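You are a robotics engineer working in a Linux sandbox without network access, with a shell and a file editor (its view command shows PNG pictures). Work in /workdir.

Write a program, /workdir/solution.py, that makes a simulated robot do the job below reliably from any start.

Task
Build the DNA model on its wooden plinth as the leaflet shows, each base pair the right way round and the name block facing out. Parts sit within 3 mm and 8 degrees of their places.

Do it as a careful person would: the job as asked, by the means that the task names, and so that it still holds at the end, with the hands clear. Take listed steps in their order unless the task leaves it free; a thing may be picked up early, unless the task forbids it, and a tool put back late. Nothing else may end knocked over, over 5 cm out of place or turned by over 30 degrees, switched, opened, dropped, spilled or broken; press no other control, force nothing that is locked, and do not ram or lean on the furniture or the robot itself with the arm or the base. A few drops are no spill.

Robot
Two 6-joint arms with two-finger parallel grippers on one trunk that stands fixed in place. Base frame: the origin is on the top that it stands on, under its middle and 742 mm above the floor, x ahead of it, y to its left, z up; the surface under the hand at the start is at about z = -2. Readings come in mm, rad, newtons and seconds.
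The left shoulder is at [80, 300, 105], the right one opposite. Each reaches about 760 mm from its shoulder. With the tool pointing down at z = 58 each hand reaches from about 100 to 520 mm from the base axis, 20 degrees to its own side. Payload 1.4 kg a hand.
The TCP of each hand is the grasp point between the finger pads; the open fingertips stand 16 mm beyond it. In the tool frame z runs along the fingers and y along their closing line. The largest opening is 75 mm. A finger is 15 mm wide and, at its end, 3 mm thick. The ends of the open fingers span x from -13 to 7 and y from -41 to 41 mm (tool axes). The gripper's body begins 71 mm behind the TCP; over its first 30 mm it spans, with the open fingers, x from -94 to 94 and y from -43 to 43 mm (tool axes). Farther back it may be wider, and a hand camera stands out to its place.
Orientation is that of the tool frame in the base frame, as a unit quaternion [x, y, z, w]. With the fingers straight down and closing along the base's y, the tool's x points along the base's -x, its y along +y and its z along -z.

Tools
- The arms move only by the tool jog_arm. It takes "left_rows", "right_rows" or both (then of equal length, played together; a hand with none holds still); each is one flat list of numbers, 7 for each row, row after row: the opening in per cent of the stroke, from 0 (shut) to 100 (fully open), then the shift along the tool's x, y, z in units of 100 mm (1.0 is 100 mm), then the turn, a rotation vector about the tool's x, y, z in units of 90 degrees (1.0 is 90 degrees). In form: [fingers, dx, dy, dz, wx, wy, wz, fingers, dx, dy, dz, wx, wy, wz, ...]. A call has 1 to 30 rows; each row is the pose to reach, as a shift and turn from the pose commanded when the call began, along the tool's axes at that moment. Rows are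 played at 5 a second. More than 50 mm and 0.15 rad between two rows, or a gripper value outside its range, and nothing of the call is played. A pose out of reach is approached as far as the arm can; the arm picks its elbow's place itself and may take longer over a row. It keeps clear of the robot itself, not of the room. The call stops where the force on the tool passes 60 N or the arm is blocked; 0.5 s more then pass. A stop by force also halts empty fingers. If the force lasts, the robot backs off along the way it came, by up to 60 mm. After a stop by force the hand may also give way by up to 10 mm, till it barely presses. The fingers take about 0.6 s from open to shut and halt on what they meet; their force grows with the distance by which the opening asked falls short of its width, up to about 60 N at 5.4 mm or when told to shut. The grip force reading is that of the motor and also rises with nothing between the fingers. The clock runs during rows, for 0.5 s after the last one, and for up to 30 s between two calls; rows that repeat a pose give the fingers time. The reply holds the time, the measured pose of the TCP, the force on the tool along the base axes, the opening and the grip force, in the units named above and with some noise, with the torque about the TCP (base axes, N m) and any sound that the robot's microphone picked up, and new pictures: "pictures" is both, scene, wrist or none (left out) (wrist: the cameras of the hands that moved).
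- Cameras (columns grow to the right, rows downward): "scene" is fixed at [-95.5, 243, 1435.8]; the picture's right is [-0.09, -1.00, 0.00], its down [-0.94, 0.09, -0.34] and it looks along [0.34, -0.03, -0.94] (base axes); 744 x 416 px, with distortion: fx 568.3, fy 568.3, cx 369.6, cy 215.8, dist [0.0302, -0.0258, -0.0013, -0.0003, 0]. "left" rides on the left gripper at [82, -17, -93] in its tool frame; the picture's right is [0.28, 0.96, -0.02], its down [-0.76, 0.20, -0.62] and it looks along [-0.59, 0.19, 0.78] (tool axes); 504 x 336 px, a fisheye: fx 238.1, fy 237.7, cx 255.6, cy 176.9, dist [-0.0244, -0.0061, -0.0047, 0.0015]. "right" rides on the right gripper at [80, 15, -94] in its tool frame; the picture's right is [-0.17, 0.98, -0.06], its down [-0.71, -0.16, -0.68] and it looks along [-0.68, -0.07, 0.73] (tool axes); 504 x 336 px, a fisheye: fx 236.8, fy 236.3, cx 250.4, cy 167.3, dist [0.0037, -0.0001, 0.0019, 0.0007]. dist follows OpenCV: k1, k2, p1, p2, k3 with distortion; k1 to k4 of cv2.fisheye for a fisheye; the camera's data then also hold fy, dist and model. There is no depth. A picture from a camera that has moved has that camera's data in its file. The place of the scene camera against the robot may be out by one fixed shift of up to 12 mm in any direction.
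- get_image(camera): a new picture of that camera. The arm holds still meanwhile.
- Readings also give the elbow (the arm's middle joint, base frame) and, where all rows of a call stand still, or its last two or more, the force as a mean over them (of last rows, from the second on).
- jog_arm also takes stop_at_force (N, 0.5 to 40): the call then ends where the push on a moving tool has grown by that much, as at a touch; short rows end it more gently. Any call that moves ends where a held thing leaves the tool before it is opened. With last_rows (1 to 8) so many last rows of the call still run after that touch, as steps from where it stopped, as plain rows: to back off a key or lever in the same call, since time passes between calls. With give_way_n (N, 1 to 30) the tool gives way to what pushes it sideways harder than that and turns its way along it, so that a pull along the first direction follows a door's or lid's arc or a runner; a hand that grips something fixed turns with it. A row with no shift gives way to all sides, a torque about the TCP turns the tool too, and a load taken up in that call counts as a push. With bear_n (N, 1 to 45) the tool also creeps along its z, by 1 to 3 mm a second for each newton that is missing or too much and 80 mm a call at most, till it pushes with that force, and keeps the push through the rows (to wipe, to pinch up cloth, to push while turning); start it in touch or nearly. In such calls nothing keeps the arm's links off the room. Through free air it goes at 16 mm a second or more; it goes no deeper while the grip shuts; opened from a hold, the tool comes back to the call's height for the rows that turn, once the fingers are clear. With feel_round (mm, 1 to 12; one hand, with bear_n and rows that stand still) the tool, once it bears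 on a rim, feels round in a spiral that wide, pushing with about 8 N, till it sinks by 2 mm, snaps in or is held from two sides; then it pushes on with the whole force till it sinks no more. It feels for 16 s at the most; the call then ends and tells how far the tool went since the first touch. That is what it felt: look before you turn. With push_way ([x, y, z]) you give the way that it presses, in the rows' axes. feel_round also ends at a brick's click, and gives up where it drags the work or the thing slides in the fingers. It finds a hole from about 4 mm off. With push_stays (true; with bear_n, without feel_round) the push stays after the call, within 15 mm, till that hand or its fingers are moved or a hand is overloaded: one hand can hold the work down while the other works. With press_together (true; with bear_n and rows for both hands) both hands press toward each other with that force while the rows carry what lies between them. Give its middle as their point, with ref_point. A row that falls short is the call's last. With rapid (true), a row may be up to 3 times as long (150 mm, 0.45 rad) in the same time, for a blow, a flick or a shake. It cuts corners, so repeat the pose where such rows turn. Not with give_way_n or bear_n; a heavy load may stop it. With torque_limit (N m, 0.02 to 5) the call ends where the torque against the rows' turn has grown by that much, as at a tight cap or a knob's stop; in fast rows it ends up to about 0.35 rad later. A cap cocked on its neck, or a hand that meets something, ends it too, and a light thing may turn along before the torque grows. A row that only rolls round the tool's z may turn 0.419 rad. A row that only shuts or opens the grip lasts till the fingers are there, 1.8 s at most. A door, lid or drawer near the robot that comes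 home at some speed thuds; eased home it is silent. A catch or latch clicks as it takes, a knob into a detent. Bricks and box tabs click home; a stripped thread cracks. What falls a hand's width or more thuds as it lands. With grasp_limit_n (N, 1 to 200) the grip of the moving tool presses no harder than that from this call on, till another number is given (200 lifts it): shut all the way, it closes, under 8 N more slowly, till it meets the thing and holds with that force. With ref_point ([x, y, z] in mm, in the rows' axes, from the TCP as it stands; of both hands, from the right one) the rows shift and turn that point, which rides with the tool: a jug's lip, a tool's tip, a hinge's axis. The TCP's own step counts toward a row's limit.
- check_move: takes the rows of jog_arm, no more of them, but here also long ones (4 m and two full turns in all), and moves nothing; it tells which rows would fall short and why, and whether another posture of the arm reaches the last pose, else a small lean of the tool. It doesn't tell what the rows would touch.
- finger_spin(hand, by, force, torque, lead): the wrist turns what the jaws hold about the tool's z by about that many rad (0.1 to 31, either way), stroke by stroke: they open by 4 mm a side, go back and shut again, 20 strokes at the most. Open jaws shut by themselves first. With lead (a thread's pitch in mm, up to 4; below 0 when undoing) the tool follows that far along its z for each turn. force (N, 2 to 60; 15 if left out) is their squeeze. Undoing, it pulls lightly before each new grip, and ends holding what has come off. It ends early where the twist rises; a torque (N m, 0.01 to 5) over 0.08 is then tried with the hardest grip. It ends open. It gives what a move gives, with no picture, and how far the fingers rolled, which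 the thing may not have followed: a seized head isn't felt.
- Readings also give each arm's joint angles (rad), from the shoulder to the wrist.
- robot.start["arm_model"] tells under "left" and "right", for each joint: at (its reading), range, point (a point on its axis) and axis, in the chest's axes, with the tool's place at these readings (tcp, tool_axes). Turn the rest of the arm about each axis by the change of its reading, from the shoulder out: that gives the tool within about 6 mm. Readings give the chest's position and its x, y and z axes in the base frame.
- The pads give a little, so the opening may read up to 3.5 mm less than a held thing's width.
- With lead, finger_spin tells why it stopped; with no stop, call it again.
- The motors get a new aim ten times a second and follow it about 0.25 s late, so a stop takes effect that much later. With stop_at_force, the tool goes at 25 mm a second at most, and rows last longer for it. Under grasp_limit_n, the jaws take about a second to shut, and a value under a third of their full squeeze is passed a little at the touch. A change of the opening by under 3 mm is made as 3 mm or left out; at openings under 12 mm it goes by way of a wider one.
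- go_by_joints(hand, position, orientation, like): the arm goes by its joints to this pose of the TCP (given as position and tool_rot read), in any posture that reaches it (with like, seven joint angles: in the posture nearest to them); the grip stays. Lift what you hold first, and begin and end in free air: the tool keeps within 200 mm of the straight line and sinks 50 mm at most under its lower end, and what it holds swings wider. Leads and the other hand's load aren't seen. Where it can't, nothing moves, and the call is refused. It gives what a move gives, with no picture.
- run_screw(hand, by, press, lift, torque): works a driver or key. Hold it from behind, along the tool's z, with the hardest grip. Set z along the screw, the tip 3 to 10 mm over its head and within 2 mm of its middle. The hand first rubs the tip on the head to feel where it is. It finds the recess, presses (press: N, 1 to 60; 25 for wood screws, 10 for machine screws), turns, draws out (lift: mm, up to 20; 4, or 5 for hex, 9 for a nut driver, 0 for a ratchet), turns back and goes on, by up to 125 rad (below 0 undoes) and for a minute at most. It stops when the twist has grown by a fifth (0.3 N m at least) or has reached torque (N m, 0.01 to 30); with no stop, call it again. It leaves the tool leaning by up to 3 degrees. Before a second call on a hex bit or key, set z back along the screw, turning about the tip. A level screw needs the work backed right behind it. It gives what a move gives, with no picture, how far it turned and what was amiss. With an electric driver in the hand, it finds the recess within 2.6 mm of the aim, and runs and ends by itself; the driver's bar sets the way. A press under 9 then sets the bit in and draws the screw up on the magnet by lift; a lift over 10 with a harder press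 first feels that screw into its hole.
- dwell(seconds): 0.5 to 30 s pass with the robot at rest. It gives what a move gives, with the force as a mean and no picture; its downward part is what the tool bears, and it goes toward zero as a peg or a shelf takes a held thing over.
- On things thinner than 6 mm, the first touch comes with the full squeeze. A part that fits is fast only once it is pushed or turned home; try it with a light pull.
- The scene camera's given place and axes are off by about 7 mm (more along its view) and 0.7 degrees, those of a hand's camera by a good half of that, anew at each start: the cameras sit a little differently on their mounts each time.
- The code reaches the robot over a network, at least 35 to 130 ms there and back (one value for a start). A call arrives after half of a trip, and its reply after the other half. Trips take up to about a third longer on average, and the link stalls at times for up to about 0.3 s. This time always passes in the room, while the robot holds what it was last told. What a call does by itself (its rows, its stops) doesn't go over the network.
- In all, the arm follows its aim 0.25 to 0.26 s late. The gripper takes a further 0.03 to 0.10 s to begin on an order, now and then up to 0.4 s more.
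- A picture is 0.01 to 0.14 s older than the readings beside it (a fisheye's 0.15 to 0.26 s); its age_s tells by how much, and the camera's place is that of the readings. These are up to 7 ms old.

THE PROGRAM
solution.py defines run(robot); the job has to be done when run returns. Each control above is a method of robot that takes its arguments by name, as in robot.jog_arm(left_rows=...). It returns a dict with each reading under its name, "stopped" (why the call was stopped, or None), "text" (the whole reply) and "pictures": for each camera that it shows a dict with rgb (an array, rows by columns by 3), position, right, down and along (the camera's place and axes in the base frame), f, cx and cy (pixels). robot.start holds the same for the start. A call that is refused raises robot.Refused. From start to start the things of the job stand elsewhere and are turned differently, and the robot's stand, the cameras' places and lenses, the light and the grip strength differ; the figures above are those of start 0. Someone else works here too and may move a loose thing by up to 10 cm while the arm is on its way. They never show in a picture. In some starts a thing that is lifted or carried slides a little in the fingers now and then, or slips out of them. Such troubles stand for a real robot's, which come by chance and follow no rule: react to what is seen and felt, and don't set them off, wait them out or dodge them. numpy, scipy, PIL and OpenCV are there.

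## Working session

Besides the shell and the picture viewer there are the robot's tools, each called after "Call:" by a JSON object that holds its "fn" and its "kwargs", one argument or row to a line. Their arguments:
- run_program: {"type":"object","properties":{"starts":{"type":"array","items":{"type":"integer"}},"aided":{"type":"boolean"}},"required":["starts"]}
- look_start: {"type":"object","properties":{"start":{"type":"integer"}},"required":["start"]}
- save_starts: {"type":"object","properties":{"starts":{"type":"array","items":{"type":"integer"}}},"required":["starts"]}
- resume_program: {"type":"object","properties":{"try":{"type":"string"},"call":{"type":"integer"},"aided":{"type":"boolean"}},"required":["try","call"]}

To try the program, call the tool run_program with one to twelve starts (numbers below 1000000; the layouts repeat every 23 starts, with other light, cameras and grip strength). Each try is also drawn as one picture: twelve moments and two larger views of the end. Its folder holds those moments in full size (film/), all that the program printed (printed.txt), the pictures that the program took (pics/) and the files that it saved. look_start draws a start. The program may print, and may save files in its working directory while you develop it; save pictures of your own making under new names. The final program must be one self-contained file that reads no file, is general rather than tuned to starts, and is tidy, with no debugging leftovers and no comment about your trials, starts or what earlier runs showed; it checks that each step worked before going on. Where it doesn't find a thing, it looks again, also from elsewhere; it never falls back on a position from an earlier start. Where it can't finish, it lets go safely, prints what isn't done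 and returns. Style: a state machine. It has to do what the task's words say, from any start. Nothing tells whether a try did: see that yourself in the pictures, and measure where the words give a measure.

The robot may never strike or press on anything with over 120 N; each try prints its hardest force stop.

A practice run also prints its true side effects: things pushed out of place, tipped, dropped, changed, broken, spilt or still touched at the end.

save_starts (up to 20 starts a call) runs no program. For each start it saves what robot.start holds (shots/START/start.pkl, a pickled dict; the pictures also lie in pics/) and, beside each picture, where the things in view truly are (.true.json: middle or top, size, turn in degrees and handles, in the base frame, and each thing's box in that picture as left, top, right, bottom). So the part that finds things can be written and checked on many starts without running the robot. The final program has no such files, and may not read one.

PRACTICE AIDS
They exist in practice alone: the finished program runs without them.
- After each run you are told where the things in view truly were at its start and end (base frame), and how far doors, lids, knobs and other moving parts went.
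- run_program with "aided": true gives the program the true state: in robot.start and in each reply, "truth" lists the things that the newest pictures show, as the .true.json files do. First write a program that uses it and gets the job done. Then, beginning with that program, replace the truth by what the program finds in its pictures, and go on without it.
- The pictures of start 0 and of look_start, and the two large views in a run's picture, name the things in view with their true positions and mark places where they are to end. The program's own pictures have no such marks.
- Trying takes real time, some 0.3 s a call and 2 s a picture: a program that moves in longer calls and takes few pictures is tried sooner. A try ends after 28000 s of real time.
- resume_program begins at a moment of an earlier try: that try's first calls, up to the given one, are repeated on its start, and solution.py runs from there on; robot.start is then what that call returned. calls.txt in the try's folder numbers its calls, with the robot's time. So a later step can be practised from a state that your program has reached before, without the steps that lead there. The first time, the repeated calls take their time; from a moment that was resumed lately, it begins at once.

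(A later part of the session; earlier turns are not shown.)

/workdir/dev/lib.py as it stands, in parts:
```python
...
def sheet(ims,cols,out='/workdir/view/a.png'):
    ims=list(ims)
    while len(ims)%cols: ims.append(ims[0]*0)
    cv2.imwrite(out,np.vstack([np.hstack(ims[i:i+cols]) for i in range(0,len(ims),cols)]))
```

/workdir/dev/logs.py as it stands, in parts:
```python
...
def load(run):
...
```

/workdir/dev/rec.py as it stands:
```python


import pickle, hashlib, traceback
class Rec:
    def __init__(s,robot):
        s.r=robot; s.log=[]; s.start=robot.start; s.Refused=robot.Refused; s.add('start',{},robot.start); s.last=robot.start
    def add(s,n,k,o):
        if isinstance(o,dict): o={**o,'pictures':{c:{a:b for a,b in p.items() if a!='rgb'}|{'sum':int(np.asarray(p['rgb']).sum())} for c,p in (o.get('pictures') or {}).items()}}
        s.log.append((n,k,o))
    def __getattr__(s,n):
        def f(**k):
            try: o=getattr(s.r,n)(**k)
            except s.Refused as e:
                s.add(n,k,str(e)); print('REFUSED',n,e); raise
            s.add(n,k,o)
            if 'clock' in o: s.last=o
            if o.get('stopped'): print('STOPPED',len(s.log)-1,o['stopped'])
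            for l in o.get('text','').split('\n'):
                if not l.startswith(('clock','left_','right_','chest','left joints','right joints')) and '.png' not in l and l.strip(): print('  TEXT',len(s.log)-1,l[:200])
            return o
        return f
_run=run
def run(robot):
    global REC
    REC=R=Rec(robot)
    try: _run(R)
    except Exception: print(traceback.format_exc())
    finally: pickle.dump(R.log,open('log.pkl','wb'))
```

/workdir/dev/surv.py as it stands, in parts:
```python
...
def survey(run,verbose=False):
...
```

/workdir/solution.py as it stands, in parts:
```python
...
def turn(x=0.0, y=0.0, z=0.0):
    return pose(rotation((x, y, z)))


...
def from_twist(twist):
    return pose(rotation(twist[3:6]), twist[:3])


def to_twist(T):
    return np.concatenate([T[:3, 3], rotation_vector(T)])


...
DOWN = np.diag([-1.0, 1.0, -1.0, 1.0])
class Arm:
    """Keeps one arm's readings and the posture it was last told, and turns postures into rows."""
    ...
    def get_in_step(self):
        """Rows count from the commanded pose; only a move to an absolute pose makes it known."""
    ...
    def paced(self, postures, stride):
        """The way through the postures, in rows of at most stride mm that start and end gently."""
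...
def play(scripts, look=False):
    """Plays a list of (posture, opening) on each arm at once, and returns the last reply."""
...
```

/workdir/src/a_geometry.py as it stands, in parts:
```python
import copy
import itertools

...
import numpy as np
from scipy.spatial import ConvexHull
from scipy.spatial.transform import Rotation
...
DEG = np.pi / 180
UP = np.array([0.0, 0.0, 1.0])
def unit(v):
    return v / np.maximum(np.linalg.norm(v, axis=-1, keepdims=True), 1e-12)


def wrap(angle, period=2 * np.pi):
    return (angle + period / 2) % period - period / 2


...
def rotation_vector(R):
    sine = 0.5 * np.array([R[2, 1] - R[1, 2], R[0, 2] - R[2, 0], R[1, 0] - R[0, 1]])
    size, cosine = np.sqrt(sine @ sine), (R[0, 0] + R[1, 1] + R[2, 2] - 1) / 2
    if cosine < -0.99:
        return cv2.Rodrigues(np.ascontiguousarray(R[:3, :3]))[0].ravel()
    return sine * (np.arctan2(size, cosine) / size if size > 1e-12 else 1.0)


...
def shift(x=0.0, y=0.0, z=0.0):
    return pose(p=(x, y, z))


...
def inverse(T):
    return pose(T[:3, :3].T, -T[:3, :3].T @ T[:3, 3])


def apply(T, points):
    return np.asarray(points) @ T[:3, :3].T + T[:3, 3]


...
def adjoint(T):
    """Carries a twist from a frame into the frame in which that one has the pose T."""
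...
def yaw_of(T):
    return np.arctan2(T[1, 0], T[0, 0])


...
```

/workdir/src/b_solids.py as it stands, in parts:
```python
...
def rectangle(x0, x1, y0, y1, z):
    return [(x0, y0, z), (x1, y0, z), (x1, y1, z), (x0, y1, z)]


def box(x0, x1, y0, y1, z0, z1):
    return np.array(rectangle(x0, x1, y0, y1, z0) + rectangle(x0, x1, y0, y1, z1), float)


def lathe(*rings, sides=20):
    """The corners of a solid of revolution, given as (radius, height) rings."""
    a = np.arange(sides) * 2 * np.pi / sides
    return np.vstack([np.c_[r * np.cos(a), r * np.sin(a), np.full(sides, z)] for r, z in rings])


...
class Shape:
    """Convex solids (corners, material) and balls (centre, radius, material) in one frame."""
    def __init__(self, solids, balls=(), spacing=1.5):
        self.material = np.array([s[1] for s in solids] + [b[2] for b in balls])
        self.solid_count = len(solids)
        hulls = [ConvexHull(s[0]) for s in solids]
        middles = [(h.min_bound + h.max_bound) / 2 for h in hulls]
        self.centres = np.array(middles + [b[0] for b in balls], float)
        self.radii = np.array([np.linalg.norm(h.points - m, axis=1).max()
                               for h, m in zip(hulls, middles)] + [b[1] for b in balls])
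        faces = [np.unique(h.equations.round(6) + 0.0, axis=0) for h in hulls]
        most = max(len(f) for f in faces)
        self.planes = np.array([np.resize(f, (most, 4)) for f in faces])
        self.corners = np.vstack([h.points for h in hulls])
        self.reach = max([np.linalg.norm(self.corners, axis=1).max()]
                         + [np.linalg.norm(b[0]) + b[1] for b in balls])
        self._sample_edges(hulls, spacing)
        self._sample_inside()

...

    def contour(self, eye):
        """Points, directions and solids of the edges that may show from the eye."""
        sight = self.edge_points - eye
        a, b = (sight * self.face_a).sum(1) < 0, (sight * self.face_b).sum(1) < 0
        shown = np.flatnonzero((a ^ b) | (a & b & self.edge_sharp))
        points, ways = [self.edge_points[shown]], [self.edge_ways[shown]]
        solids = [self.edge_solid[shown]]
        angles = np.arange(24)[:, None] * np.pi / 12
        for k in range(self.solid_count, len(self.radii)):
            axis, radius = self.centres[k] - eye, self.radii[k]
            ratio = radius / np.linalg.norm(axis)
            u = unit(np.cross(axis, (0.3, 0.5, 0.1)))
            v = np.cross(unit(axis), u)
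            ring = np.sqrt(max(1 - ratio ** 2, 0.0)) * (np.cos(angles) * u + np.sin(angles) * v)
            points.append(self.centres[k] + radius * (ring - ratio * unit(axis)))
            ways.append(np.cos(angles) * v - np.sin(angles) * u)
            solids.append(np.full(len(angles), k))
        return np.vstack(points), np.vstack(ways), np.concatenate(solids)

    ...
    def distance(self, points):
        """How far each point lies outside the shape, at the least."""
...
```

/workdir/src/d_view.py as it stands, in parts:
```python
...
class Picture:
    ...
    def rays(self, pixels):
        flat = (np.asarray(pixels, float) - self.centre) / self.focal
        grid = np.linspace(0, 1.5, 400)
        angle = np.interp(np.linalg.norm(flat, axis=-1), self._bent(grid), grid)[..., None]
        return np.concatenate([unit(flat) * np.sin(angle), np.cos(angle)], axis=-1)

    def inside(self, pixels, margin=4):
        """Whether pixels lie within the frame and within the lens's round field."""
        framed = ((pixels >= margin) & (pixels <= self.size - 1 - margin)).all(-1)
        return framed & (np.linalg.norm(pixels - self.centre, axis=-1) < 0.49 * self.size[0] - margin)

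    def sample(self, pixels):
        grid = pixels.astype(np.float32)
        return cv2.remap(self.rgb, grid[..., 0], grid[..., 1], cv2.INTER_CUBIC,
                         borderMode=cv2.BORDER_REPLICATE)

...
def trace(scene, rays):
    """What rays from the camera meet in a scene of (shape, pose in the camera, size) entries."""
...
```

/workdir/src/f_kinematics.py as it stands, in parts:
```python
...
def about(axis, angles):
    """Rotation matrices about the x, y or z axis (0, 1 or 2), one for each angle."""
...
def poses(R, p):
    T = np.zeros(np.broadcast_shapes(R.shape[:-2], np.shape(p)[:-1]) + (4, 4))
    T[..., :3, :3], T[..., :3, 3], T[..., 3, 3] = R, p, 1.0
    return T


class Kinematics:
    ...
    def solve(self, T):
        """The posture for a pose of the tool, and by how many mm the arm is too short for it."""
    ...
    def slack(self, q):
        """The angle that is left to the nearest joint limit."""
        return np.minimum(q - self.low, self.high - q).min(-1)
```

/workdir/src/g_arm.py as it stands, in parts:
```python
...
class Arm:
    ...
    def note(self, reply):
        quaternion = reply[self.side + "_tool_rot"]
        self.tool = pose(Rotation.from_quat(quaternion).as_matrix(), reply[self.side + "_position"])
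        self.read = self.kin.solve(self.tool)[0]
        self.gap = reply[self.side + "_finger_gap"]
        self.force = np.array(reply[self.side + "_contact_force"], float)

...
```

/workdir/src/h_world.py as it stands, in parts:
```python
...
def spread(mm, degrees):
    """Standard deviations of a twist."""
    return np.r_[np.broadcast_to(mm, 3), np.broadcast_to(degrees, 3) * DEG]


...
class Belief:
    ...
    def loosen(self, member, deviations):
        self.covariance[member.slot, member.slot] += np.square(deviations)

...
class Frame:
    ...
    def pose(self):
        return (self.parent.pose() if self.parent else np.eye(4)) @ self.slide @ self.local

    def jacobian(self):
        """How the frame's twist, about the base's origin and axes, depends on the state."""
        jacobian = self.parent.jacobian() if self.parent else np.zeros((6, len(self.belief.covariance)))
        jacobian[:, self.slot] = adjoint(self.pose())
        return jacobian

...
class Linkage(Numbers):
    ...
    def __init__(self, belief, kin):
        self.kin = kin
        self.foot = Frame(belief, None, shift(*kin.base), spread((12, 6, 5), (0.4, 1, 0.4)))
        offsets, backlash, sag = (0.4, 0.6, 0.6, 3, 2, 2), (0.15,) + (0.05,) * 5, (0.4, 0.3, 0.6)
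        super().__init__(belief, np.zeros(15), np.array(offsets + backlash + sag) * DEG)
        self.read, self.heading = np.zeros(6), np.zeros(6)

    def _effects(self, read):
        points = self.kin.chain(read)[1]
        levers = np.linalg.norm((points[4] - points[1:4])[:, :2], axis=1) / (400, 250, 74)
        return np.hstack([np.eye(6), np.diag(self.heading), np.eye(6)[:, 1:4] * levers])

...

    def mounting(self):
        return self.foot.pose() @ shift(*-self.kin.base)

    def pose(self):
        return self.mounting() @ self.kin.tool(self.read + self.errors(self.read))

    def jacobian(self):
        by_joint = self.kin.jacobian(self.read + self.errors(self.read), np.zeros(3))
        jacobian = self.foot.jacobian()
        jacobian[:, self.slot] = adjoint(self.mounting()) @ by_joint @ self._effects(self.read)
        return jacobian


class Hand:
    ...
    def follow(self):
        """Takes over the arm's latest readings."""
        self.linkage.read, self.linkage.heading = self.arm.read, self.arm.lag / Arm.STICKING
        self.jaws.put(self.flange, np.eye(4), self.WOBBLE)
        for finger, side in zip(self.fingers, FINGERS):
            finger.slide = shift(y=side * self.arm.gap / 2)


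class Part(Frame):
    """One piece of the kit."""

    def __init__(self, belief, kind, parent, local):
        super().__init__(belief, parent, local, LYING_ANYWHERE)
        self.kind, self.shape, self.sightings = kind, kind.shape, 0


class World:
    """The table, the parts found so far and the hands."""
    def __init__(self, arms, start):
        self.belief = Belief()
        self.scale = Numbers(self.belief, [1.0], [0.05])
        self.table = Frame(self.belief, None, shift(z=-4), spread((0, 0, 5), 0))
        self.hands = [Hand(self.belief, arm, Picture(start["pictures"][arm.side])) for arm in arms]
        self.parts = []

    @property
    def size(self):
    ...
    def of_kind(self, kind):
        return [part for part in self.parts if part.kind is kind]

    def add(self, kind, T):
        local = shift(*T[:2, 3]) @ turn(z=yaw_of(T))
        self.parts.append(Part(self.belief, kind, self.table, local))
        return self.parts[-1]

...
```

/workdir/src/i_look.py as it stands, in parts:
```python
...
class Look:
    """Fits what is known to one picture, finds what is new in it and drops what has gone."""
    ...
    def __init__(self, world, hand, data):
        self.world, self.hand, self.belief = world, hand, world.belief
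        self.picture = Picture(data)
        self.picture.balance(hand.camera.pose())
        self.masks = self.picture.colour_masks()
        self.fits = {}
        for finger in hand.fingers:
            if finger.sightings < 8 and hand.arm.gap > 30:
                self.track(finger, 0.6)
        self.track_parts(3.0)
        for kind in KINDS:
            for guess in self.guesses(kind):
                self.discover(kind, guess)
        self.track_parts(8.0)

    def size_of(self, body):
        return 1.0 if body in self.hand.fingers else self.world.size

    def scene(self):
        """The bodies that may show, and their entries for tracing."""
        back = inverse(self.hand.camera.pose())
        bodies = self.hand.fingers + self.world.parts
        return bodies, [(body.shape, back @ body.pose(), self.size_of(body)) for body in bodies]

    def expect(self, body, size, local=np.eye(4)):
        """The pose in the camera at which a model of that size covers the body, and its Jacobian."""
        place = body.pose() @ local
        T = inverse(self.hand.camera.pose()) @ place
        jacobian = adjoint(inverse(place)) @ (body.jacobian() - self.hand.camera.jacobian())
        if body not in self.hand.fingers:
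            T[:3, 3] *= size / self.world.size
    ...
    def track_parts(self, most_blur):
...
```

View /workdir/view/a.png

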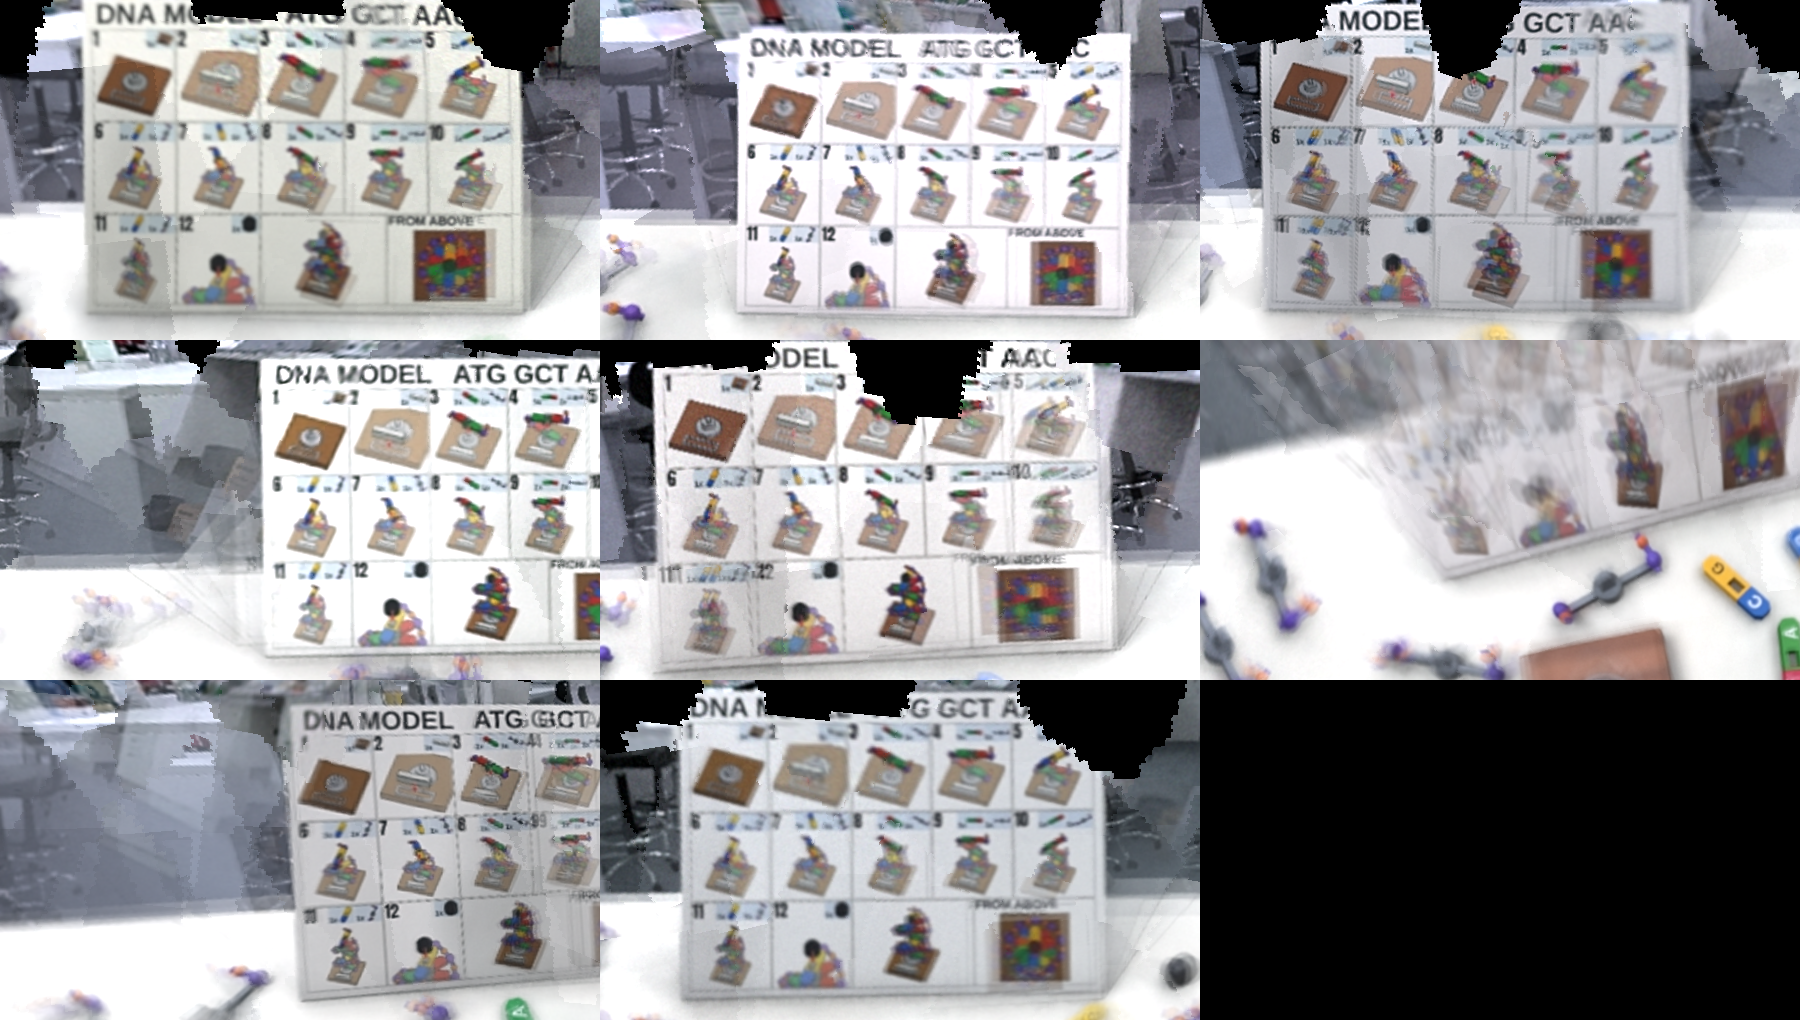

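```bash
cd /workdir
python3 - <<'E'
p='/workdir/src/h_world.py'; s=open(p).read()
a=s.index('    def _effects'); b=s.index('    def mounting')
s=s[:a]+'''    def _levers(self, read):
        points = self.kin.chain(read)[1][..., :2]
        reach = np.linalg.norm(points[..., 4:5, :] - points, axis=-1)
        return reach * (0, 1 / 400, 1 / 250, 1 / 74, 0, 0)

    def errors(self, read, heading=0.0):
        """What has to be added to the joints' readings."""
        offsets, backlash, sag = self.values.reshape(3, 6)
        return offsets + backlash * heading + sag * self._levers(read)

'''+s[b:]
s=s.replace('''        offsets, backlash, sag = (0.4, 0.6, 0.6, 3, 2, 2), (0.15,) + (0.05,) * 5, (0.4, 0.3, 0.6)
        super().__init__(belief, np.zeros(15), np.array(offsets + backlash + sag) * DEG)''','''        offsets, sag = (0.4, 0.6, 0.6, 3, 2, 2), (0, 0.4, 0.3, 0.6, 0, 0)
        backlash = (0.15, 0.05, 0.05, 0.05, 0.05, 0.05)
        super().__init__(belief, np.zeros(18), np.array(offsets + backlash + sag) * DEG)''')
s=s.replace("self.errors(self.read)","self.errors(self.read, self.heading)")
s=s.replace("        jacobian[:, self.slot] = adjoint(self.mounting()) @ by_joint @ self._effects(self.read)\n","""        by_joint = adjoint(self.mounting()) @ by_joint
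        jacobian[:, self.slot] = np.hstack([by_joint, by_joint * self.heading,
                                            by_joint * self._levers(self.read)])
""")
s=s.replace('''

class Part(Frame):''','''
    def posture_for(self, T):
        """The readings at which the jaws have these poses, and the slack to the arm's limits."""
        kin = self.arm.kin
        true, short = kin.solve(inverse(self.linkage.mounting()) @ T @ inverse(self.flange.local))
        read = true - self.linkage.errors(true - self.linkage.errors(true))
        return read, np.minimum(kin.slack(read), read[..., 2] - 0.15 - short / 100)

    def chain(self, read):
        """The jaws' poses and the joints' places and axes at these readings."""
        T, points, axes = self.arm.kin.chain(read + self.linkage.errors(read))
        mounting = self.linkage.mounting()
        return mounting @ T @ self.flange.local, apply(mounting, points), axes


class Part(Frame):''')
s=s.replace('''        self.parts = []

''','''        self.parts, self.leaflet = [], None

''')
s=s.replace('''    def add(self, kind, T):''','''    def load_of(self, hand):
        return next((part for part in self.parts if part.parent is hand.jaws), None)

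    def add(self, kind, T):''')
open(p,'w').write(s)
p='/workdir/src/b_solids.py'; s=open(p).read()
s=s.replace('''    def contour(self, eye):''','''    @functools.cache
    def beads(self, spacing):
        """Balls (x, y, z, radius) along the shape's edges, that stand for it in tests for room."""
        points = np.vstack([self.corners[self.corner_material != UNKNOWN],
                            self.edge_points[self.material[self.edge_solid] != UNKNOWN]])
        points = points[np.unique(np.floor(points / spacing), axis=0, return_index=True)[1]]
        return np.vstack([np.pad(points, ((0, 0), (0, 1))), np.c_[self.centres, self.radii][self.solid_count:]])

    def contour(self, eye):''')
s=s.replace('''        self.reach = max(''','''        self.corner_material = np.repeat(self.material[:len(hulls)], [len(h.points) for h in hulls])
        self.reach = max(''')
open(p,'w').write(s)
p='/workdir/src/a_geometry.py'; s=open(p).read()
s=s.replace('import itertools','import functools\nimport itertools')
s=s.replace('''    return np.asarray(points) @ T[:3, :3].T + T[:3, 3]
''','''    """Points moved by a pose; with an array of poses, all points by each of them."""
    return (np.asarray(points) @ T[..., :3, :3].swapaxes(-1, -2)
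            + (T[:3, 3] if T.ndim == 2 else T[..., None, :3, 3]))
''')
open(p,'w').write(s)
E
cat > src/j_leaflet.py <<'E'
# ---------------------------------------------------------------------------
# The leaflet's board, which the arms have to keep clear of
# ---------------------------------------------------------------------------

BOARD_LEAN = 30 * DEG
BOARD = Shape([(np.array(rectangle(0, 190, -200, 200, 0) + rectangle(143, 150, -200, 200, 250)), WHITE)])
# Its coloured drawings, to the left of its middle and up its slope.
DRAWINGS = np.array([(152, 216), (74, 209), (-2, 206), (-75, 202), (-150, 198), (154, 117), (78, 115),
                     (2, 115), (-75, 114), (-151, 112), (157, 29), (78, 25), (-16, 36), (-131, 48)])


def find_leaflet(world, looks):
    """The board's pose and size that put colour on its drawings and none beside them."""
    side = np.r_[DRAWINGS[:, 0], DRAWINGS[:, 0] + 39, DRAWINGS[:, 0] - 39]
    slope = np.tile(DRAWINGS[:, 1], 3)
    probes = np.c_[slope * np.sin(BOARD_LEAN), side, slope * np.cos(BOARD_LEAN)]
    weights = np.repeat([1.0, -0.5, -0.5], len(DRAWINGS)) / len(DRAWINGS)
    corner, cell, counts = np.array([300, -620, world.table.local[2, 3]]), 8.0, np.array([80, 155, 30])
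    cells = corner + cell * np.indices(counts).reshape(3, counts[0], -1).transpose(1, 2, 0)
    colour, views = 0.0, 1.0
    for look in looks:
        seen, coloured = look.colour_at(cells)
        colour, views = colour + seen * coloured, views + seen
    colour = (colour / views).reshape(counts)

    chance = np.random.default_rng(0)
    guesses = chance.uniform((380, -400, -0.45, 0.9), (700, 400, 0.45, 1.2), (60000, 4))
    for reach in (8, 5, 3, 0):
        T = poses(about(2, guesses[:, 2]), np.c_[guesses[:, :2], np.full(len(guesses), corner[2])])
        places = (apply(T, probes * guesses[:, 3, None, None]) - corner) / cell
        scores = map_coordinates(colour, places.transpose(2, 0, 1), order=1) @ weights
        best = np.argsort(-scores)[:60]
        found = (T[best[0]], guesses[best[0], 3], scores[best[0]])
        guesses = np.repeat(guesses[best], 50, axis=0)
        guesses += chance.normal(size=guesses.shape) * reach * (1, 1, 0.005, 0.004)
    return found


E
sed -i 's/^from scipy.spatial import ConvexHull$/from scipy.ndimage import map_coordinates\nfrom scipy.spatial import ConvexHull/' src/a_geometry.py
python3 - <<'E'
p='/workdir/src/i_look.py'; s=open(p).read()
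s=s.replace('''        self.track_parts(8.0)

''','''        self.track_parts(8.0)
        self.camera, self.finger_scene = hand.camera.pose(), self.scene()[1][:2]

    def colour_at(self, places):
        """How well each of a grid of places is seen, and whether it shows a colour."""
        grid = np.indices(self.picture.size // 4).T * 4 + 2
        hidden = trace(self.finger_scene, self.picture.rays(grid.reshape(-1, 2)))[1] >= 0
        free = self.picture.inside(grid) & ~hidden.reshape(grid.shape[:2])
        seen = apply(inverse(self.camera), places)
        pixels = self.picture.pixels(seen).astype(np.float32)
        weight = cv2.remap(free.astype(np.float32), pixels / 4 - 0.5, None, cv2.INTER_NEAREST)
        rgb = self.picture.sample(pixels)
        saturation = 1 - rgb.min(-1) / np.maximum(rgb.max(-1), 0.05)
        return (weight * np.minimum(1.0, 400 / np.linalg.norm(seen, axis=-1)) ** 2,
                (saturation * 6 - 0.7).clip(0, 1))

''')
open(p,'w').write(s)
E
cat > src/k_room.py <<'E'
# ---------------------------------------------------------------------------
# Room to move
# ---------------------------------------------------------------------------


def string(start, end, radius, count):
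    """Balls (x, y, z, radius) from one point to another; the points may be arrays of points."""
    shares = np.linspace(0, 1, count)[:, None]
    points = np.asarray(start, float)[..., None, :] * (1 - shares) + np.asarray(end)[..., None, :] * shares
    return np.concatenate([points, np.full(points.shape[:-1] + (1,), float(radius))], -1)


MAST = Shape([(lathe((62, 0), (62, 75), (45, 150), (45, 600)), BLACK)])
ARM_FOOT = Shape([(box(-45, 45, -105, 105, 0, 22), BLACK), (lathe((52, 0), (58, 135)), BLACK)])
GRIPPER_BODY = np.vstack([string((x, -33, -80), (x, 33, -80), 19, 4) for x in (-14, -34, -54, -74)]
                         + [string((-44, 0, -110), (-44, 0, -166), 38, 3)])


def hand_beads(hand, gap, spacing):
    """Balls that cover the gripper and its camera, in the jaws' frame."""
    camera = hand.camera.local[:3, 3]
    return np.vstack([GRIPPER_BODY, string((-10, 0, -118), camera - 12 * UP, 14, 5),
                      np.r_[camera + (6, 0, -10), 25]]
                     + [FINGERS[side].beads(spacing) + (0, side * gap / 2, 0, 0) for side in FINGERS])


def carried(T, beads):
    radii = np.broadcast_to(beads[:, 3:], T.shape[:-2] + (len(beads), 1))
    return np.concatenate([apply(T, beads[:, :3]), radii], -1)


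def arm_beads(hand, postures, riders):
    """Balls that cover the arm in each posture, with those that ride on its jaws."""
    T, points, axes = hand.chain(postures)
    _, shoulder, elbow, wrist, centre, _ = np.moveaxis(points, -2, 0)
    along = unit(wrist - elbow)
    crook = elbow + 14 * along + 58 * np.cross(along, axes[..., 2, :])
    return np.concatenate([string(0.7 * shoulder + 0.3 * elbow, elbow, 50, 7), string(crook, wrist, 44, 9),
                           string(wrist, centre - 45 * axes[..., 4, :], 40, 3), carried(T, riders)], -2)


class Room:
    """All that one hand has to keep clear of, as it stands now."""

    def __init__(self, world, hand, ignore=(), other_arm=True):
        self.hand, self.floor = hand, world.table.local[2, 3]
        self.things = [(part.shape, part.pose(), world.size) for part in world.parts
                       if part not in ignore and part.parent is not hand.jaws]
        self.things += [(MAST, np.eye(4), 1.0)]
        self.things += [(ARM_FOOT, shift(*other.arm.kin.base[:2]), 1.0) for other in world.hands]
        if world.leaflet:
            self.things.append((BOARD, world.leaflet[0] @ shift(-6), world.leaflet[1] * 1.02))
        self.other = None
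        for other in world.hands:
            if other is not hand and other_arm:
                self.other = arm_beads(other, other.arm.read, hand_beads(other, other.arm.gap, 25))

    def clearance(self, beads, enough):
        """For each row of balls, the least gap to any thing, up to what is enough."""
        least = np.full(len(beads), float(enough))
        rows, flat = np.repeat(np.arange(len(beads)), beads.shape[1]), beads.reshape(-1, 4)
        for shape, T, size in self.things:
            local = apply(inverse(T), flat[:, :3]) / size
            outside = np.linalg.norm(local - local.clip(shape.low, shape.high), axis=1)
            near = np.flatnonzero(outside * size - flat[:, 3] < least[rows])
            if len(near):
                gaps = np.maximum(shape.distance(local[near]), outside[near] - 1e3 * (outside[near] == 0))
                np.minimum.at(least, rows[near], gaps * size - flat[near, 3])
        if self.other is not None:
            gaps = (cdist(flat[:, :3], self.other[:, :3]) - self.other[:, 3]).min(1) - flat[:, 3]
            least = np.minimum(least, gaps.reshape(beads.shape[:2]).min(1) - 25)
        return least

    def headroom(self, beads):
        return (beads[..., 2] - beads[..., 3]).min(-1) - self.floor

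    def route(self, goal, riders, margin=14.0):
        """Postures that lead the arm to the goal clear of everything, or None."""
        hand, kin = self.hand, self.hand.arm.kin
        ends = np.array([hand.arm.aim, goal])
        A, B = hand.chain(ends)[0]
        start, end = (np.r_[np.arctan2(*(T[1::-1, 3] - kin.base[1::-1])),
                            np.linalg.norm(T[:2, 3] - kin.base[:2]), T[2, 3], share]
                      for share, T in enumerate((A, B)))
        change = B[:3, :3] @ A[:3, :3].T
        by_joints = np.diff(ends[:, 0] - ends[:, 5])[0]
        yaw = np.arctan2(change[1, 0] - change[0, 1], change[0, 0] + change[1, 1])
        yaw = by_joints + wrap(yaw - by_joints)
        tilt = rotation_vector(about(2, -yaw) @ change)

        def room(postures):
            beads = arm_beads(hand, postures, riders)
            return np.minimum(self.clearance(beads, margin), self.headroom(beads))

        at_ends = room(ends) - 1.0
        for corners, lengths in self._detours(start, end, 100 * (abs(yaw) + np.linalg.norm(tilt))):
            gone = np.r_[0, np.cumsum(lengths)]
            marks = np.union1d(gone, np.arange(0, gone[-1], 12.0))
            bearing, radius, z, share = (np.interp(marks, gone, column) for column in corners.T)
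            R = about(2, yaw * share) @ Rotation.from_rotvec(np.outer(share, tilt)).as_matrix() @ A[:3, :3]
            p = np.c_[kin.base[0] + radius * np.cos(bearing), kin.base[1] + radius * np.sin(bearing), z]
            postures = hand.posture_for(poses(R, p))[0]
            postures = postures.clip(np.minimum(kin.low + 0.04, ends.min(0)),
                                     np.maximum(kin.high - 0.04, ends.max(0)))
            if np.abs(np.diff(postures, axis=0)).max() > 0.4 or postures[:, 2].min() < 0.1:
                continue
            needed = np.minimum(at_ends[0] + 0.3 * marks, at_ends[1] + 0.3 * (gone[-1] - marks))
            needed = np.minimum(needed, margin - 1.0)
            if all((room(postures[k::4]) >= needed[k::4]).all() for k in (2, 0, 1, 3) if k < len(marks)):
                return [*postures[1:-1], goal]
        return None

    @staticmethod
    def _detours(start, end, turn_length, count=600):
        """Ways through two corners (bearing, radius, height, share of the turn), short ones first."""
        chance = np.random.default_rng(0)
        shares = np.sort(chance.uniform(-0.3, 1.3, (count, 2)).clip(0, 1))[..., None]
        vias = start + shares * (end - start)
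        boldness = np.linspace(0, 1, count)[:, None]
        vias[..., 0] += boldness * chance.normal(0, 0.15, (count, 2))
        vias[..., 1] += boldness * (chance.normal(-40, 150, (count, 1)) + chance.normal(0, 40, (count, 2)))
        vias[..., 2] += boldness * (chance.exponential(130, (count, 1)) + chance.normal(0, 40, (count, 2)))
        vias[..., 3] += boldness * chance.normal(0, 0.6, (count, 2))
        vias = vias.clip((-2.2, 90, 0, 0), (2.2, 620, 400, 1))
        corners = np.concatenate([np.tile(start, (count, 1, 1)), vias, np.tile(end, (count, 1, 1))], 1)
        steps = np.diff(corners, axis=1) * (1, 1, 1, turn_length)
        steps[..., 0] *= (corners[:, 1:, 1] + corners[:, :-1, 1]) / 2
        lengths = np.linalg.norm(steps, axis=2) + 1e-3
        heights = (corners[:, 1:, 2] + corners[:, :-1, 2]) / 2
        order = np.argsort((lengths * (1 + heights / 200)).sum(1))
        return zip(corners[order], lengths[order])


E
sed -i 's/^from scipy.spatial import ConvexHull$/from scipy.spatial import ConvexHull\nfrom scipy.spatial.distance import cdist/' src/a_geometry.py
cat > dev/t.py <<'E'
import sys; sys.argv=['x']; __name__='x'
exec(open('/workdir/dev/surv.py').read())
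KINDS=KINDS[:-1]
ims=[]
for run in sorted(glob.glob('/workdir/runs/007_*')):
    import io,contextlib
    with contextlib.redirect_stdout(io.StringIO()): W,looks=survey(run)
    t=time.time(); W.leaflet=lf=find_leaflet(W,looks); print(run[-7:],lf[0][:2,3],yaw_of(lf[0])/DEG,lf[1:],time.time()-t)
    if run[-2:] not in('17','t2','13','t3'): continue
    st=load(run)[0][2]; p=st['pictures']['scene']; sc=1.25
    im=cv2.resize((p['rgb'][:,:,::-1]*1.4).clip(0,255).astype(np.uint8),None,fx=sc,fy=sc); C=inverse(pose(np.c_[p['right'],p['down'],p['along']],p['position']))
    def pr(x):
        c=apply(C,x); return cv2.projectPoints(c,np.zeros(3),np.zeros(3),np.array([[p['f'],0,p['cx']],[0,p['fy'],p['cy']],[0,0,1]]),np.array(p['dist']))[0][:,0]*sc,p['f']/c[:,2]*sc
    for h in W.hands:
        h.arm.note(st); b=arm_beads(h,h.arm.read,hand_beads(h,75,8)); m=np.zeros(im.shape[:2],np.uint8)
        for u,k,r in zip(*pr(b[:,:3]),b[:,3]): cv2.circle(m,tuple(u.astype(int)),int(k*r),1,-1)
        cv2.drawContours(im,cv2.findContours(m,cv2.RETR_LIST,cv2.CHAIN_APPROX_NONE)[0],-1,(0,255,255),1)
    for sh,T,s in Room(W,W.hands[0]).things[-4:]:
        for u in pr(apply(T,sh.contour(inverse(C@T)[:3,3]/s)[0][::4]*s))[0]: cv2.circle(im,tuple(u.astype(int)),0,(0,0,255),-1)
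    ims.append(im)
sheet(ims,2)
E
python3 dev/t.py
```

```text
_start1 [500.01  97.81] -7.666371288154259 (np.float64(1.0662878865370085), np.float64(0.3895476184070942)) 1.6374857425689697
start13 [537.64  30.28] -8.37130158889602 (np.float64(1.0492687360452744), np.float64(0.2527771296809461)) 1.5698277950286865
start17 [474.11 133.73] 4.625349501935786 (np.float64(1.1189246004323334), np.float64(0.337713565127492)) 1.7175958156585693
_start2 [ 590.82 -275.9 ] 4.999647628608413 (np.float64(1.118620489482686), np.float64(0.3245051623877061)) 1.6650683879852295
start22 [553.39 143.78] 4.4363719161055215 (np.float64(1.1968516673782696), np.float64(0.34986888933748705)) 1.592468500137329
_start3 [ 564.72 -253.34] 4.5072693976622205 (np.float64(1.0704917018119509), np.float64(0.304930862626513)) 1.6640515327453613
_start5 [ 516.83 -325.1 ] -4.446976284327477 (np.float64(1.0711202788364733), np.float64(0.38285189537758596)) 1.6916353702545166
_start8 [526.27  89.5 ] 0.4893264339012754 (np.float64(1.1628686493070552), np.float64(0.2877799489448169)) 1.8388714790344238
```

View /workdir/view/a.png

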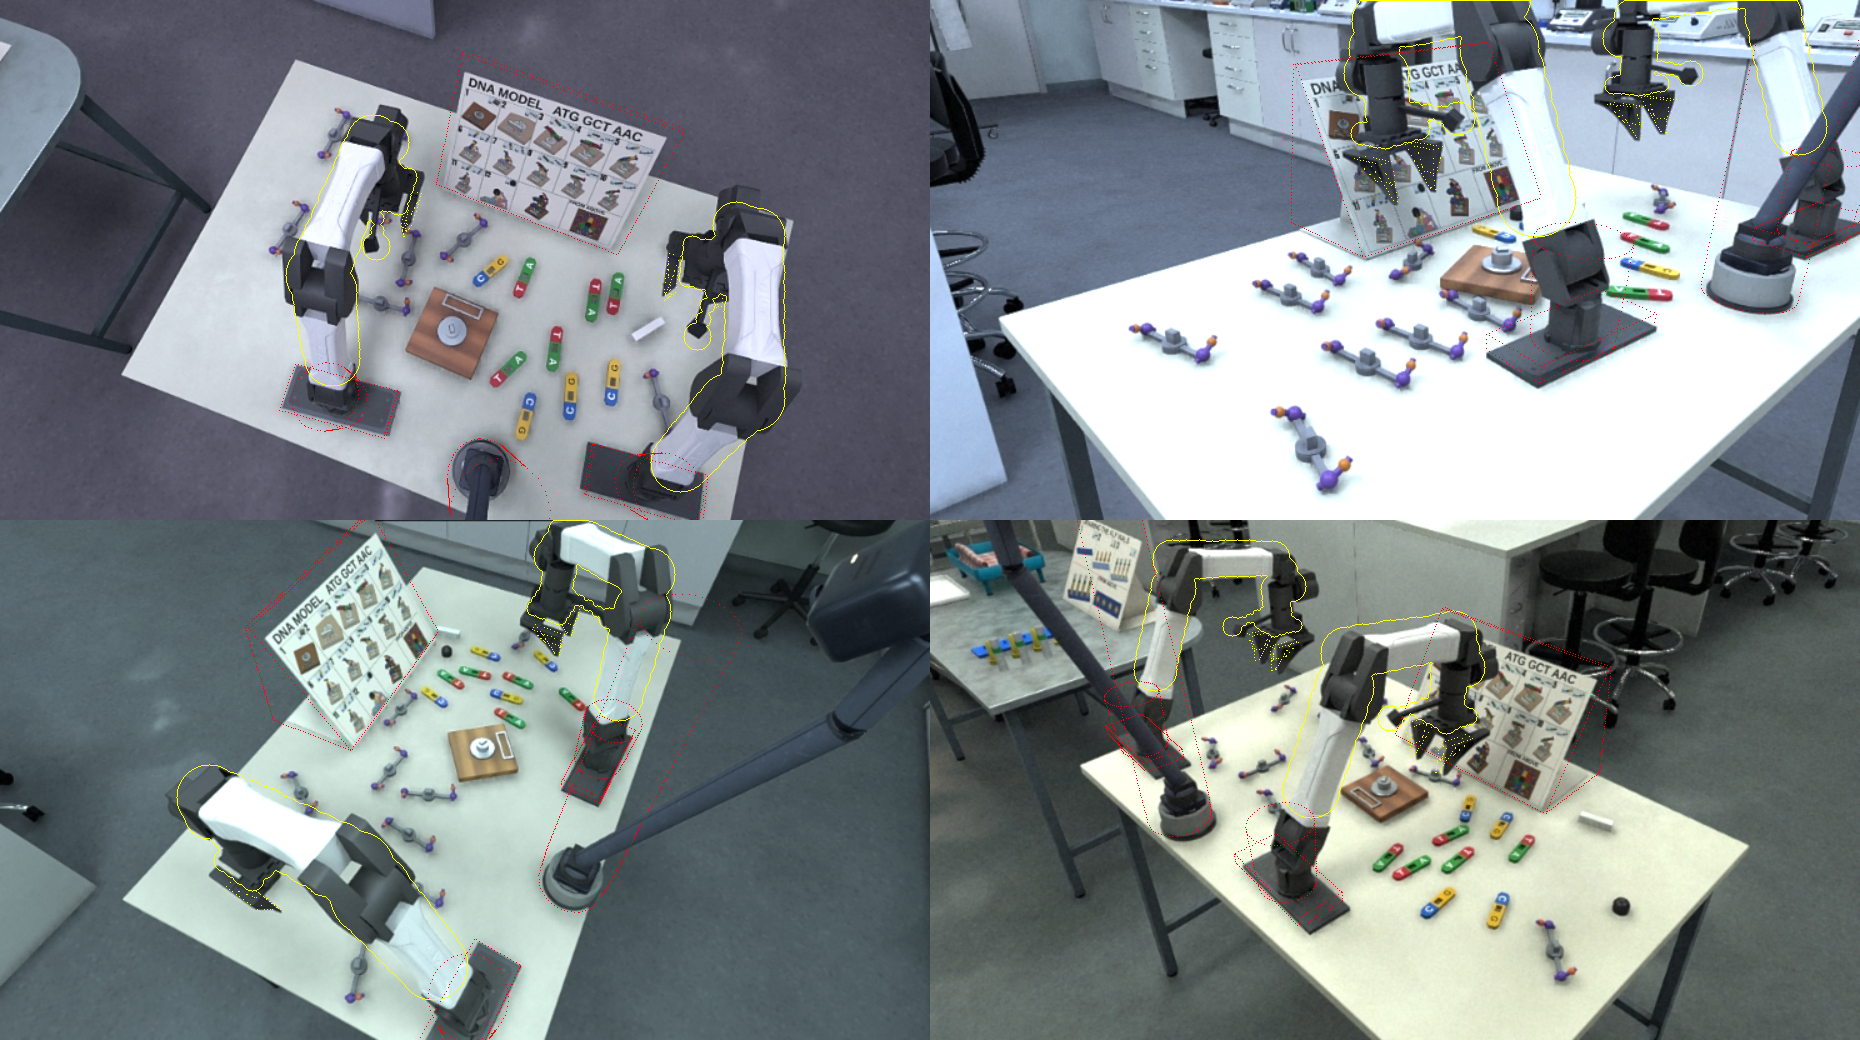

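```bash
cd /workdir && cat > src/m_skills.py <<'E'
# ---------------------------------------------------------------------------
# Moving and looking
# ---------------------------------------------------------------------------


class Setback(Exception):
    """A step did not work out; the state machine decides how to go on."""


def straight(A, B, step):
    """Poses from A to B, at most step mm or half as many degrees apart."""
    twist = to_twist(inverse(A) @ B)
    count = int(max(np.linalg.norm(twist[:3]), 2 * np.linalg.norm(twist[3:]) / DEG) / step) + 1
    return [A @ from_twist(twist * k / count) for k in range(1, count + 1)]


class Body:
    """The robot's two arms and eyes, working on the shared picture of the world."""

    def __init__(self, robot):
        self.world = World([Arm(robot, side) for side in ("left", "right")], robot.start)
        self.hands = self.world.hands
        self.looks = {hand: Look(self.world, hand, robot.start["pictures"][hand.arm.side])
                      for hand in self.hands}

    def perform(self, scripts, look=False):
        rest = 1 if look else 0
        reply = play({hand.arm: script + script[-1:] * rest for hand, script in scripts.items()}, look)
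        for hand in scripts:
            hand.follow()
        if reply["stopped"]:
            raise Setback("the arm was stopped: " + reply["stopped"])
        for hand in scripts if look else ():
            self.looks[hand] = Look(self.world, hand, reply["pictures"][hand.arm.side])

    def riders(self, hand, gap):
        beads, load = hand_beads(hand, gap, 12), self.world.load_of(hand)
        if load:
            beads = np.vstack([beads, carried(load.local, load.shape.beads(12) * self.world.size)])
        return beads

    def travel(self, hand, T, opening=None, look=False):
        """Goes to a pose through free air."""
        arm = hand.arm
        if not arm.in_step:
            arm.get_in_step()
        opening = arm.opening if opening is None else opening
        goal = hand.posture_for(T)[0].clip(arm.kin.low + 0.03, arm.kin.high - 0.03)
        way = Room(self.world, hand).route(goal, self.riders(hand, max(opening, arm.gap)))
        if way is None:
            raise Setback("there is no clear way for the %s arm" % arm.side)
        stride = 28 if self.world.load_of(hand) else 38
        self.perform({hand: [(posture, opening) for posture in arm.paced(way, stride)]}, look)

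    def glide(self, hand, targets, step, opening=None, look=False):
        """Goes straight through poses of the jaws, making up for each joint's dead travel."""
        arm, way = hand.arm, [hand.jaws.pose()]
        for target in targets:
            way += straight(way[-1], target, step)
        dead = arm.STICKING - hand.linkage.values[6:12]
        at, *wanted = hand.posture_for(np.array(way))[0]
        aim, heading, script = arm.aim, arm.lag / arm.STICKING, []
        for posture in wanted:
            change = posture - at
            moving = (np.abs(change) > 8e-4) | (change * heading > 0.99 * np.abs(change))
            aim = aim + moving * (change + (np.sign(change) - heading) * dead)
            at, heading = at + moving * change, np.where(moving, np.sign(change), heading)
            script.append((aim.clip(arm.kin.low + 0.01, arm.kin.high - 0.01),
                           arm.opening if opening is None else opening))
        self.perform({hand: script}, look)

    def set_jaws(self, hand, opening, look=False):
        self.perform({hand: [(hand.arm.aim, opening)] * 3}, look)


E
cat > dev/p5.py <<'E'
np.set_printoptions(precision=2,suppress=True,linewidth=200)
KINDS=KINDS[:-1]
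def tw(T):
    t=to_twist(T); return f'{t[:3]} {t[3:]/DEG}'
def grip_pose(yaw,lean,low):
    T=turn(z=yaw*DEG)@DOWN@turn(y=lean*DEG)@shift(z=-12)
    return shift(z=low-apply(T,FINGERS[1].corners[:8])[:,2].min())@T
def survey(B):
    W=B.world; looks=list(B.looks.values())
    for h in B.hands: h.arm.get_in_step()
    for r,z,lean,azs in((300,200,16,(35,-35)),(170,160,4,(-50,0,50))):
        for az in azs:
            S={}
            for h in B.hands:
                a=h.arm; T=shift(*a.kin.base[:2])@turn(z=az*DEG)@shift(r,0,z)@turn(y=-lean*DEG)@DOWN
                S[h]=[(p,75.) for p in a.paced([a.kin.solve(T)[0].clip(a.kin.low+.04,a.kin.high-.04)],38)]
            B.perform(S,True); looks+=list(B.looks.values())
    W.leaflet=find_leaflet(W,looks)
    print('scale',W.size,'z',W.table.local[2,3],[len(W.of_kind(k)) for k in KINDS])
def run(robot):
    B=Body(robot); W=B.world; survey(B)
    pl=W.of_kind(PLINTH)[0]; h=min(B.hands,key=lambda h:np.linalg.norm(h.arm.kin.base-pl.pose()[:3,3])); a=h.arm
    def st(): return f'gap {a.gap} F {a.force} lag {((a.aim-a.read)*1e3).round()} ff {REC.last[a.side+"_finger_force"]} call {len(REC.log)-1}'
    def q(p):
        f=B.looks[h].fits.get(p); return f'{f.quality:.2f}/{f.count}' if f else '-'
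    under=pl
    for k in range(3):
      for kind in (RUNG,PAIR_AT if STRAND[k] in 'AT' else PAIR_GC):
        s=W.size
        if kind is RUNG: local=shift(z=(PLINTH_HUB if k==0 else 18)*s)@turn(z=-18*DEG if k==0 else TWIST)
        else: local=shift(z=10*s)@turn(z=0 if STRAND[k] in 'AG' else np.pi)
        opts=[]
        for p in W.of_kind(kind):
            if p.parent is not W.table: continue
            for yaw in ((0,180) if kind is not RUNG or k!=1 else (90,270)):
              for flip in ((0,1) if kind is RUNG else (0,)):
                for lean in range(-20,21,5):
                    G=grip_pose(yaw,lean,(12 if kind is RUNG else 2)*s)
                    P=p.pose()@turn(z=flip*np.pi)
                    Ts=np.array([P@G,shift(z=40)@P@G,under.pose()@local@G,shift(z=40)@under.pose()@local@G])
                    qq,sl=h.posture_for(Ts)
                    if sl.min()>.08 and Room(W,h,[p]).clearance(arm_beads(h,qq[:2],hand_beads(h,40,5)),5).min()>2: opts.append((abs(lean)+5*np.abs(qq[:,5]).max(),len(opts),p,G,flip,yaw,lean))
        _,_,p,G,flip,yaw,lean=min(opts); p.put(W.table,p.local@turn(z=flip*np.pi),spread((2,2,.1),(.1,.1,2)))
        print('PICK',kind.name,p.pose()[:3,3],yaw,lean)
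        op=30 if kind is RUNG else 38
        B.travel(h,shift(z=40)@p.pose()@G,op,True); print(' hover',tw(inverse(p.pose())@h.jaws.pose()@inverse(G)),q(p),st())
        if p not in B.looks[h].fits:
            p=min((x for x in W.of_kind(kind) if x in B.looks[h].fits),key=lambda x:np.linalg.norm(x.pose()[:3,3]-p.pose()[:3,3]))
            B.travel(h,shift(z=40)@p.pose()@G,op,True)
        for z in (10,0):
            B.glide(h,[shift(z=z)@p.pose()@G],8 if z else 4,look=True); print(' z',z,tw(inverse(p.pose())@h.jaws.pose()@inverse(G)),q(p),st())
        if k==0 and kind is not RUNG:
            for i in range(7):
                B.glide(h,[shift(z=-1.5)@h.jaws.pose()],2,look=True); print(' touch',tw(inverse(p.pose())@h.jaws.pose()@inverse(G)),q(p),st())
            B.glide(h,[shift(z=16)@h.jaws.pose()],4,look=True)
            B.glide(h,[p.pose()@G],4,look=True); print(' z',z,tw(inverse(p.pose())@h.jaws.pose()@inverse(G)),q(p),st())
        rel=inverse(h.jaws.pose())@p.pose(); rel[1,3]=0
        B.set_jaws(h,0); p.put(h.jaws,rel,spread(.7,.7)); print(' shut',st())
        B.glide(h,[shift(z=40)@h.jaws.pose()],10,look=True); print(' lifted',tw(G@p.local),q(p),st())
        seat=lambda z:under.pose()@local@shift(z=z)@inverse(p.local)
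        def rep(n): print(' ',n,tw(inverse(under.pose()@local)@p.pose()),'in hand',tw(G@inverse(h.jaws.pose())@p.pose()),q(p),q(under),q(pl),st()); W.belief.loosen(p,spread(.5,.5))
        top=(7 if k==0 else 8)*s if kind is RUNG else 16*s
        W.belief.loosen(p,spread(.5,.5))
        B.travel(h,seat(top+25),look=True); rep('hover')
        for z in (8,2,1.5): B.glide(h,[seat(top+z)],5,look=True); rep(f'z {top+z:.1f}')
        for z in (top-3,2,0):
            W.belief.loosen(pl,spread((.5,.5,0),(0,0,.3))); B.glide(h,[seat(z)],2,look=True); rep(f'z {z:.1f}')
        for i in range(3):
            W.belief.loosen(pl,spread((.5,.5,0),(0,0,.3))); B.glide(h,[shift(z=-3)@h.jaws.pose()],2,look=True); rep('push')
        p.put(under,inverse(under.pose())@p.pose(),spread(.7,1))
        B.glide(h,[shift(z=7)@h.jaws.pose()],4)
        B.set_jaws(h,op-5,True); rep('open')
        B.glide(h,[shift(z=40)@h.jaws.pose()],10,look=True); rep('away')
        print('  plinth',pl.pose()[:3,3],yaw_of(pl.pose())/DEG,'rel yaw',yaw_of(inverse(pl.pose())@p.pose())/DEG,'z',(inverse(pl.pose())@p.pose())[2,3]/s)
        print('  truth',[(t['name'][:5],t['centre'],t['yaw'],t['tilt'],t['foot_top_z']) for t in REC.last.get('truth',[]) if 'centre' in t and np.linalg.norm(t['centre'][:2]-pl.pose()[:2,3])<20])
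        if kind is RUNG: under=p
E
cat src/*.py dev/p5.py dev/rec.py > solution.py; python3 -c "
import sys; sys.path.insert(0,'/workdir'); import solution"
```

```text
(no output)
```

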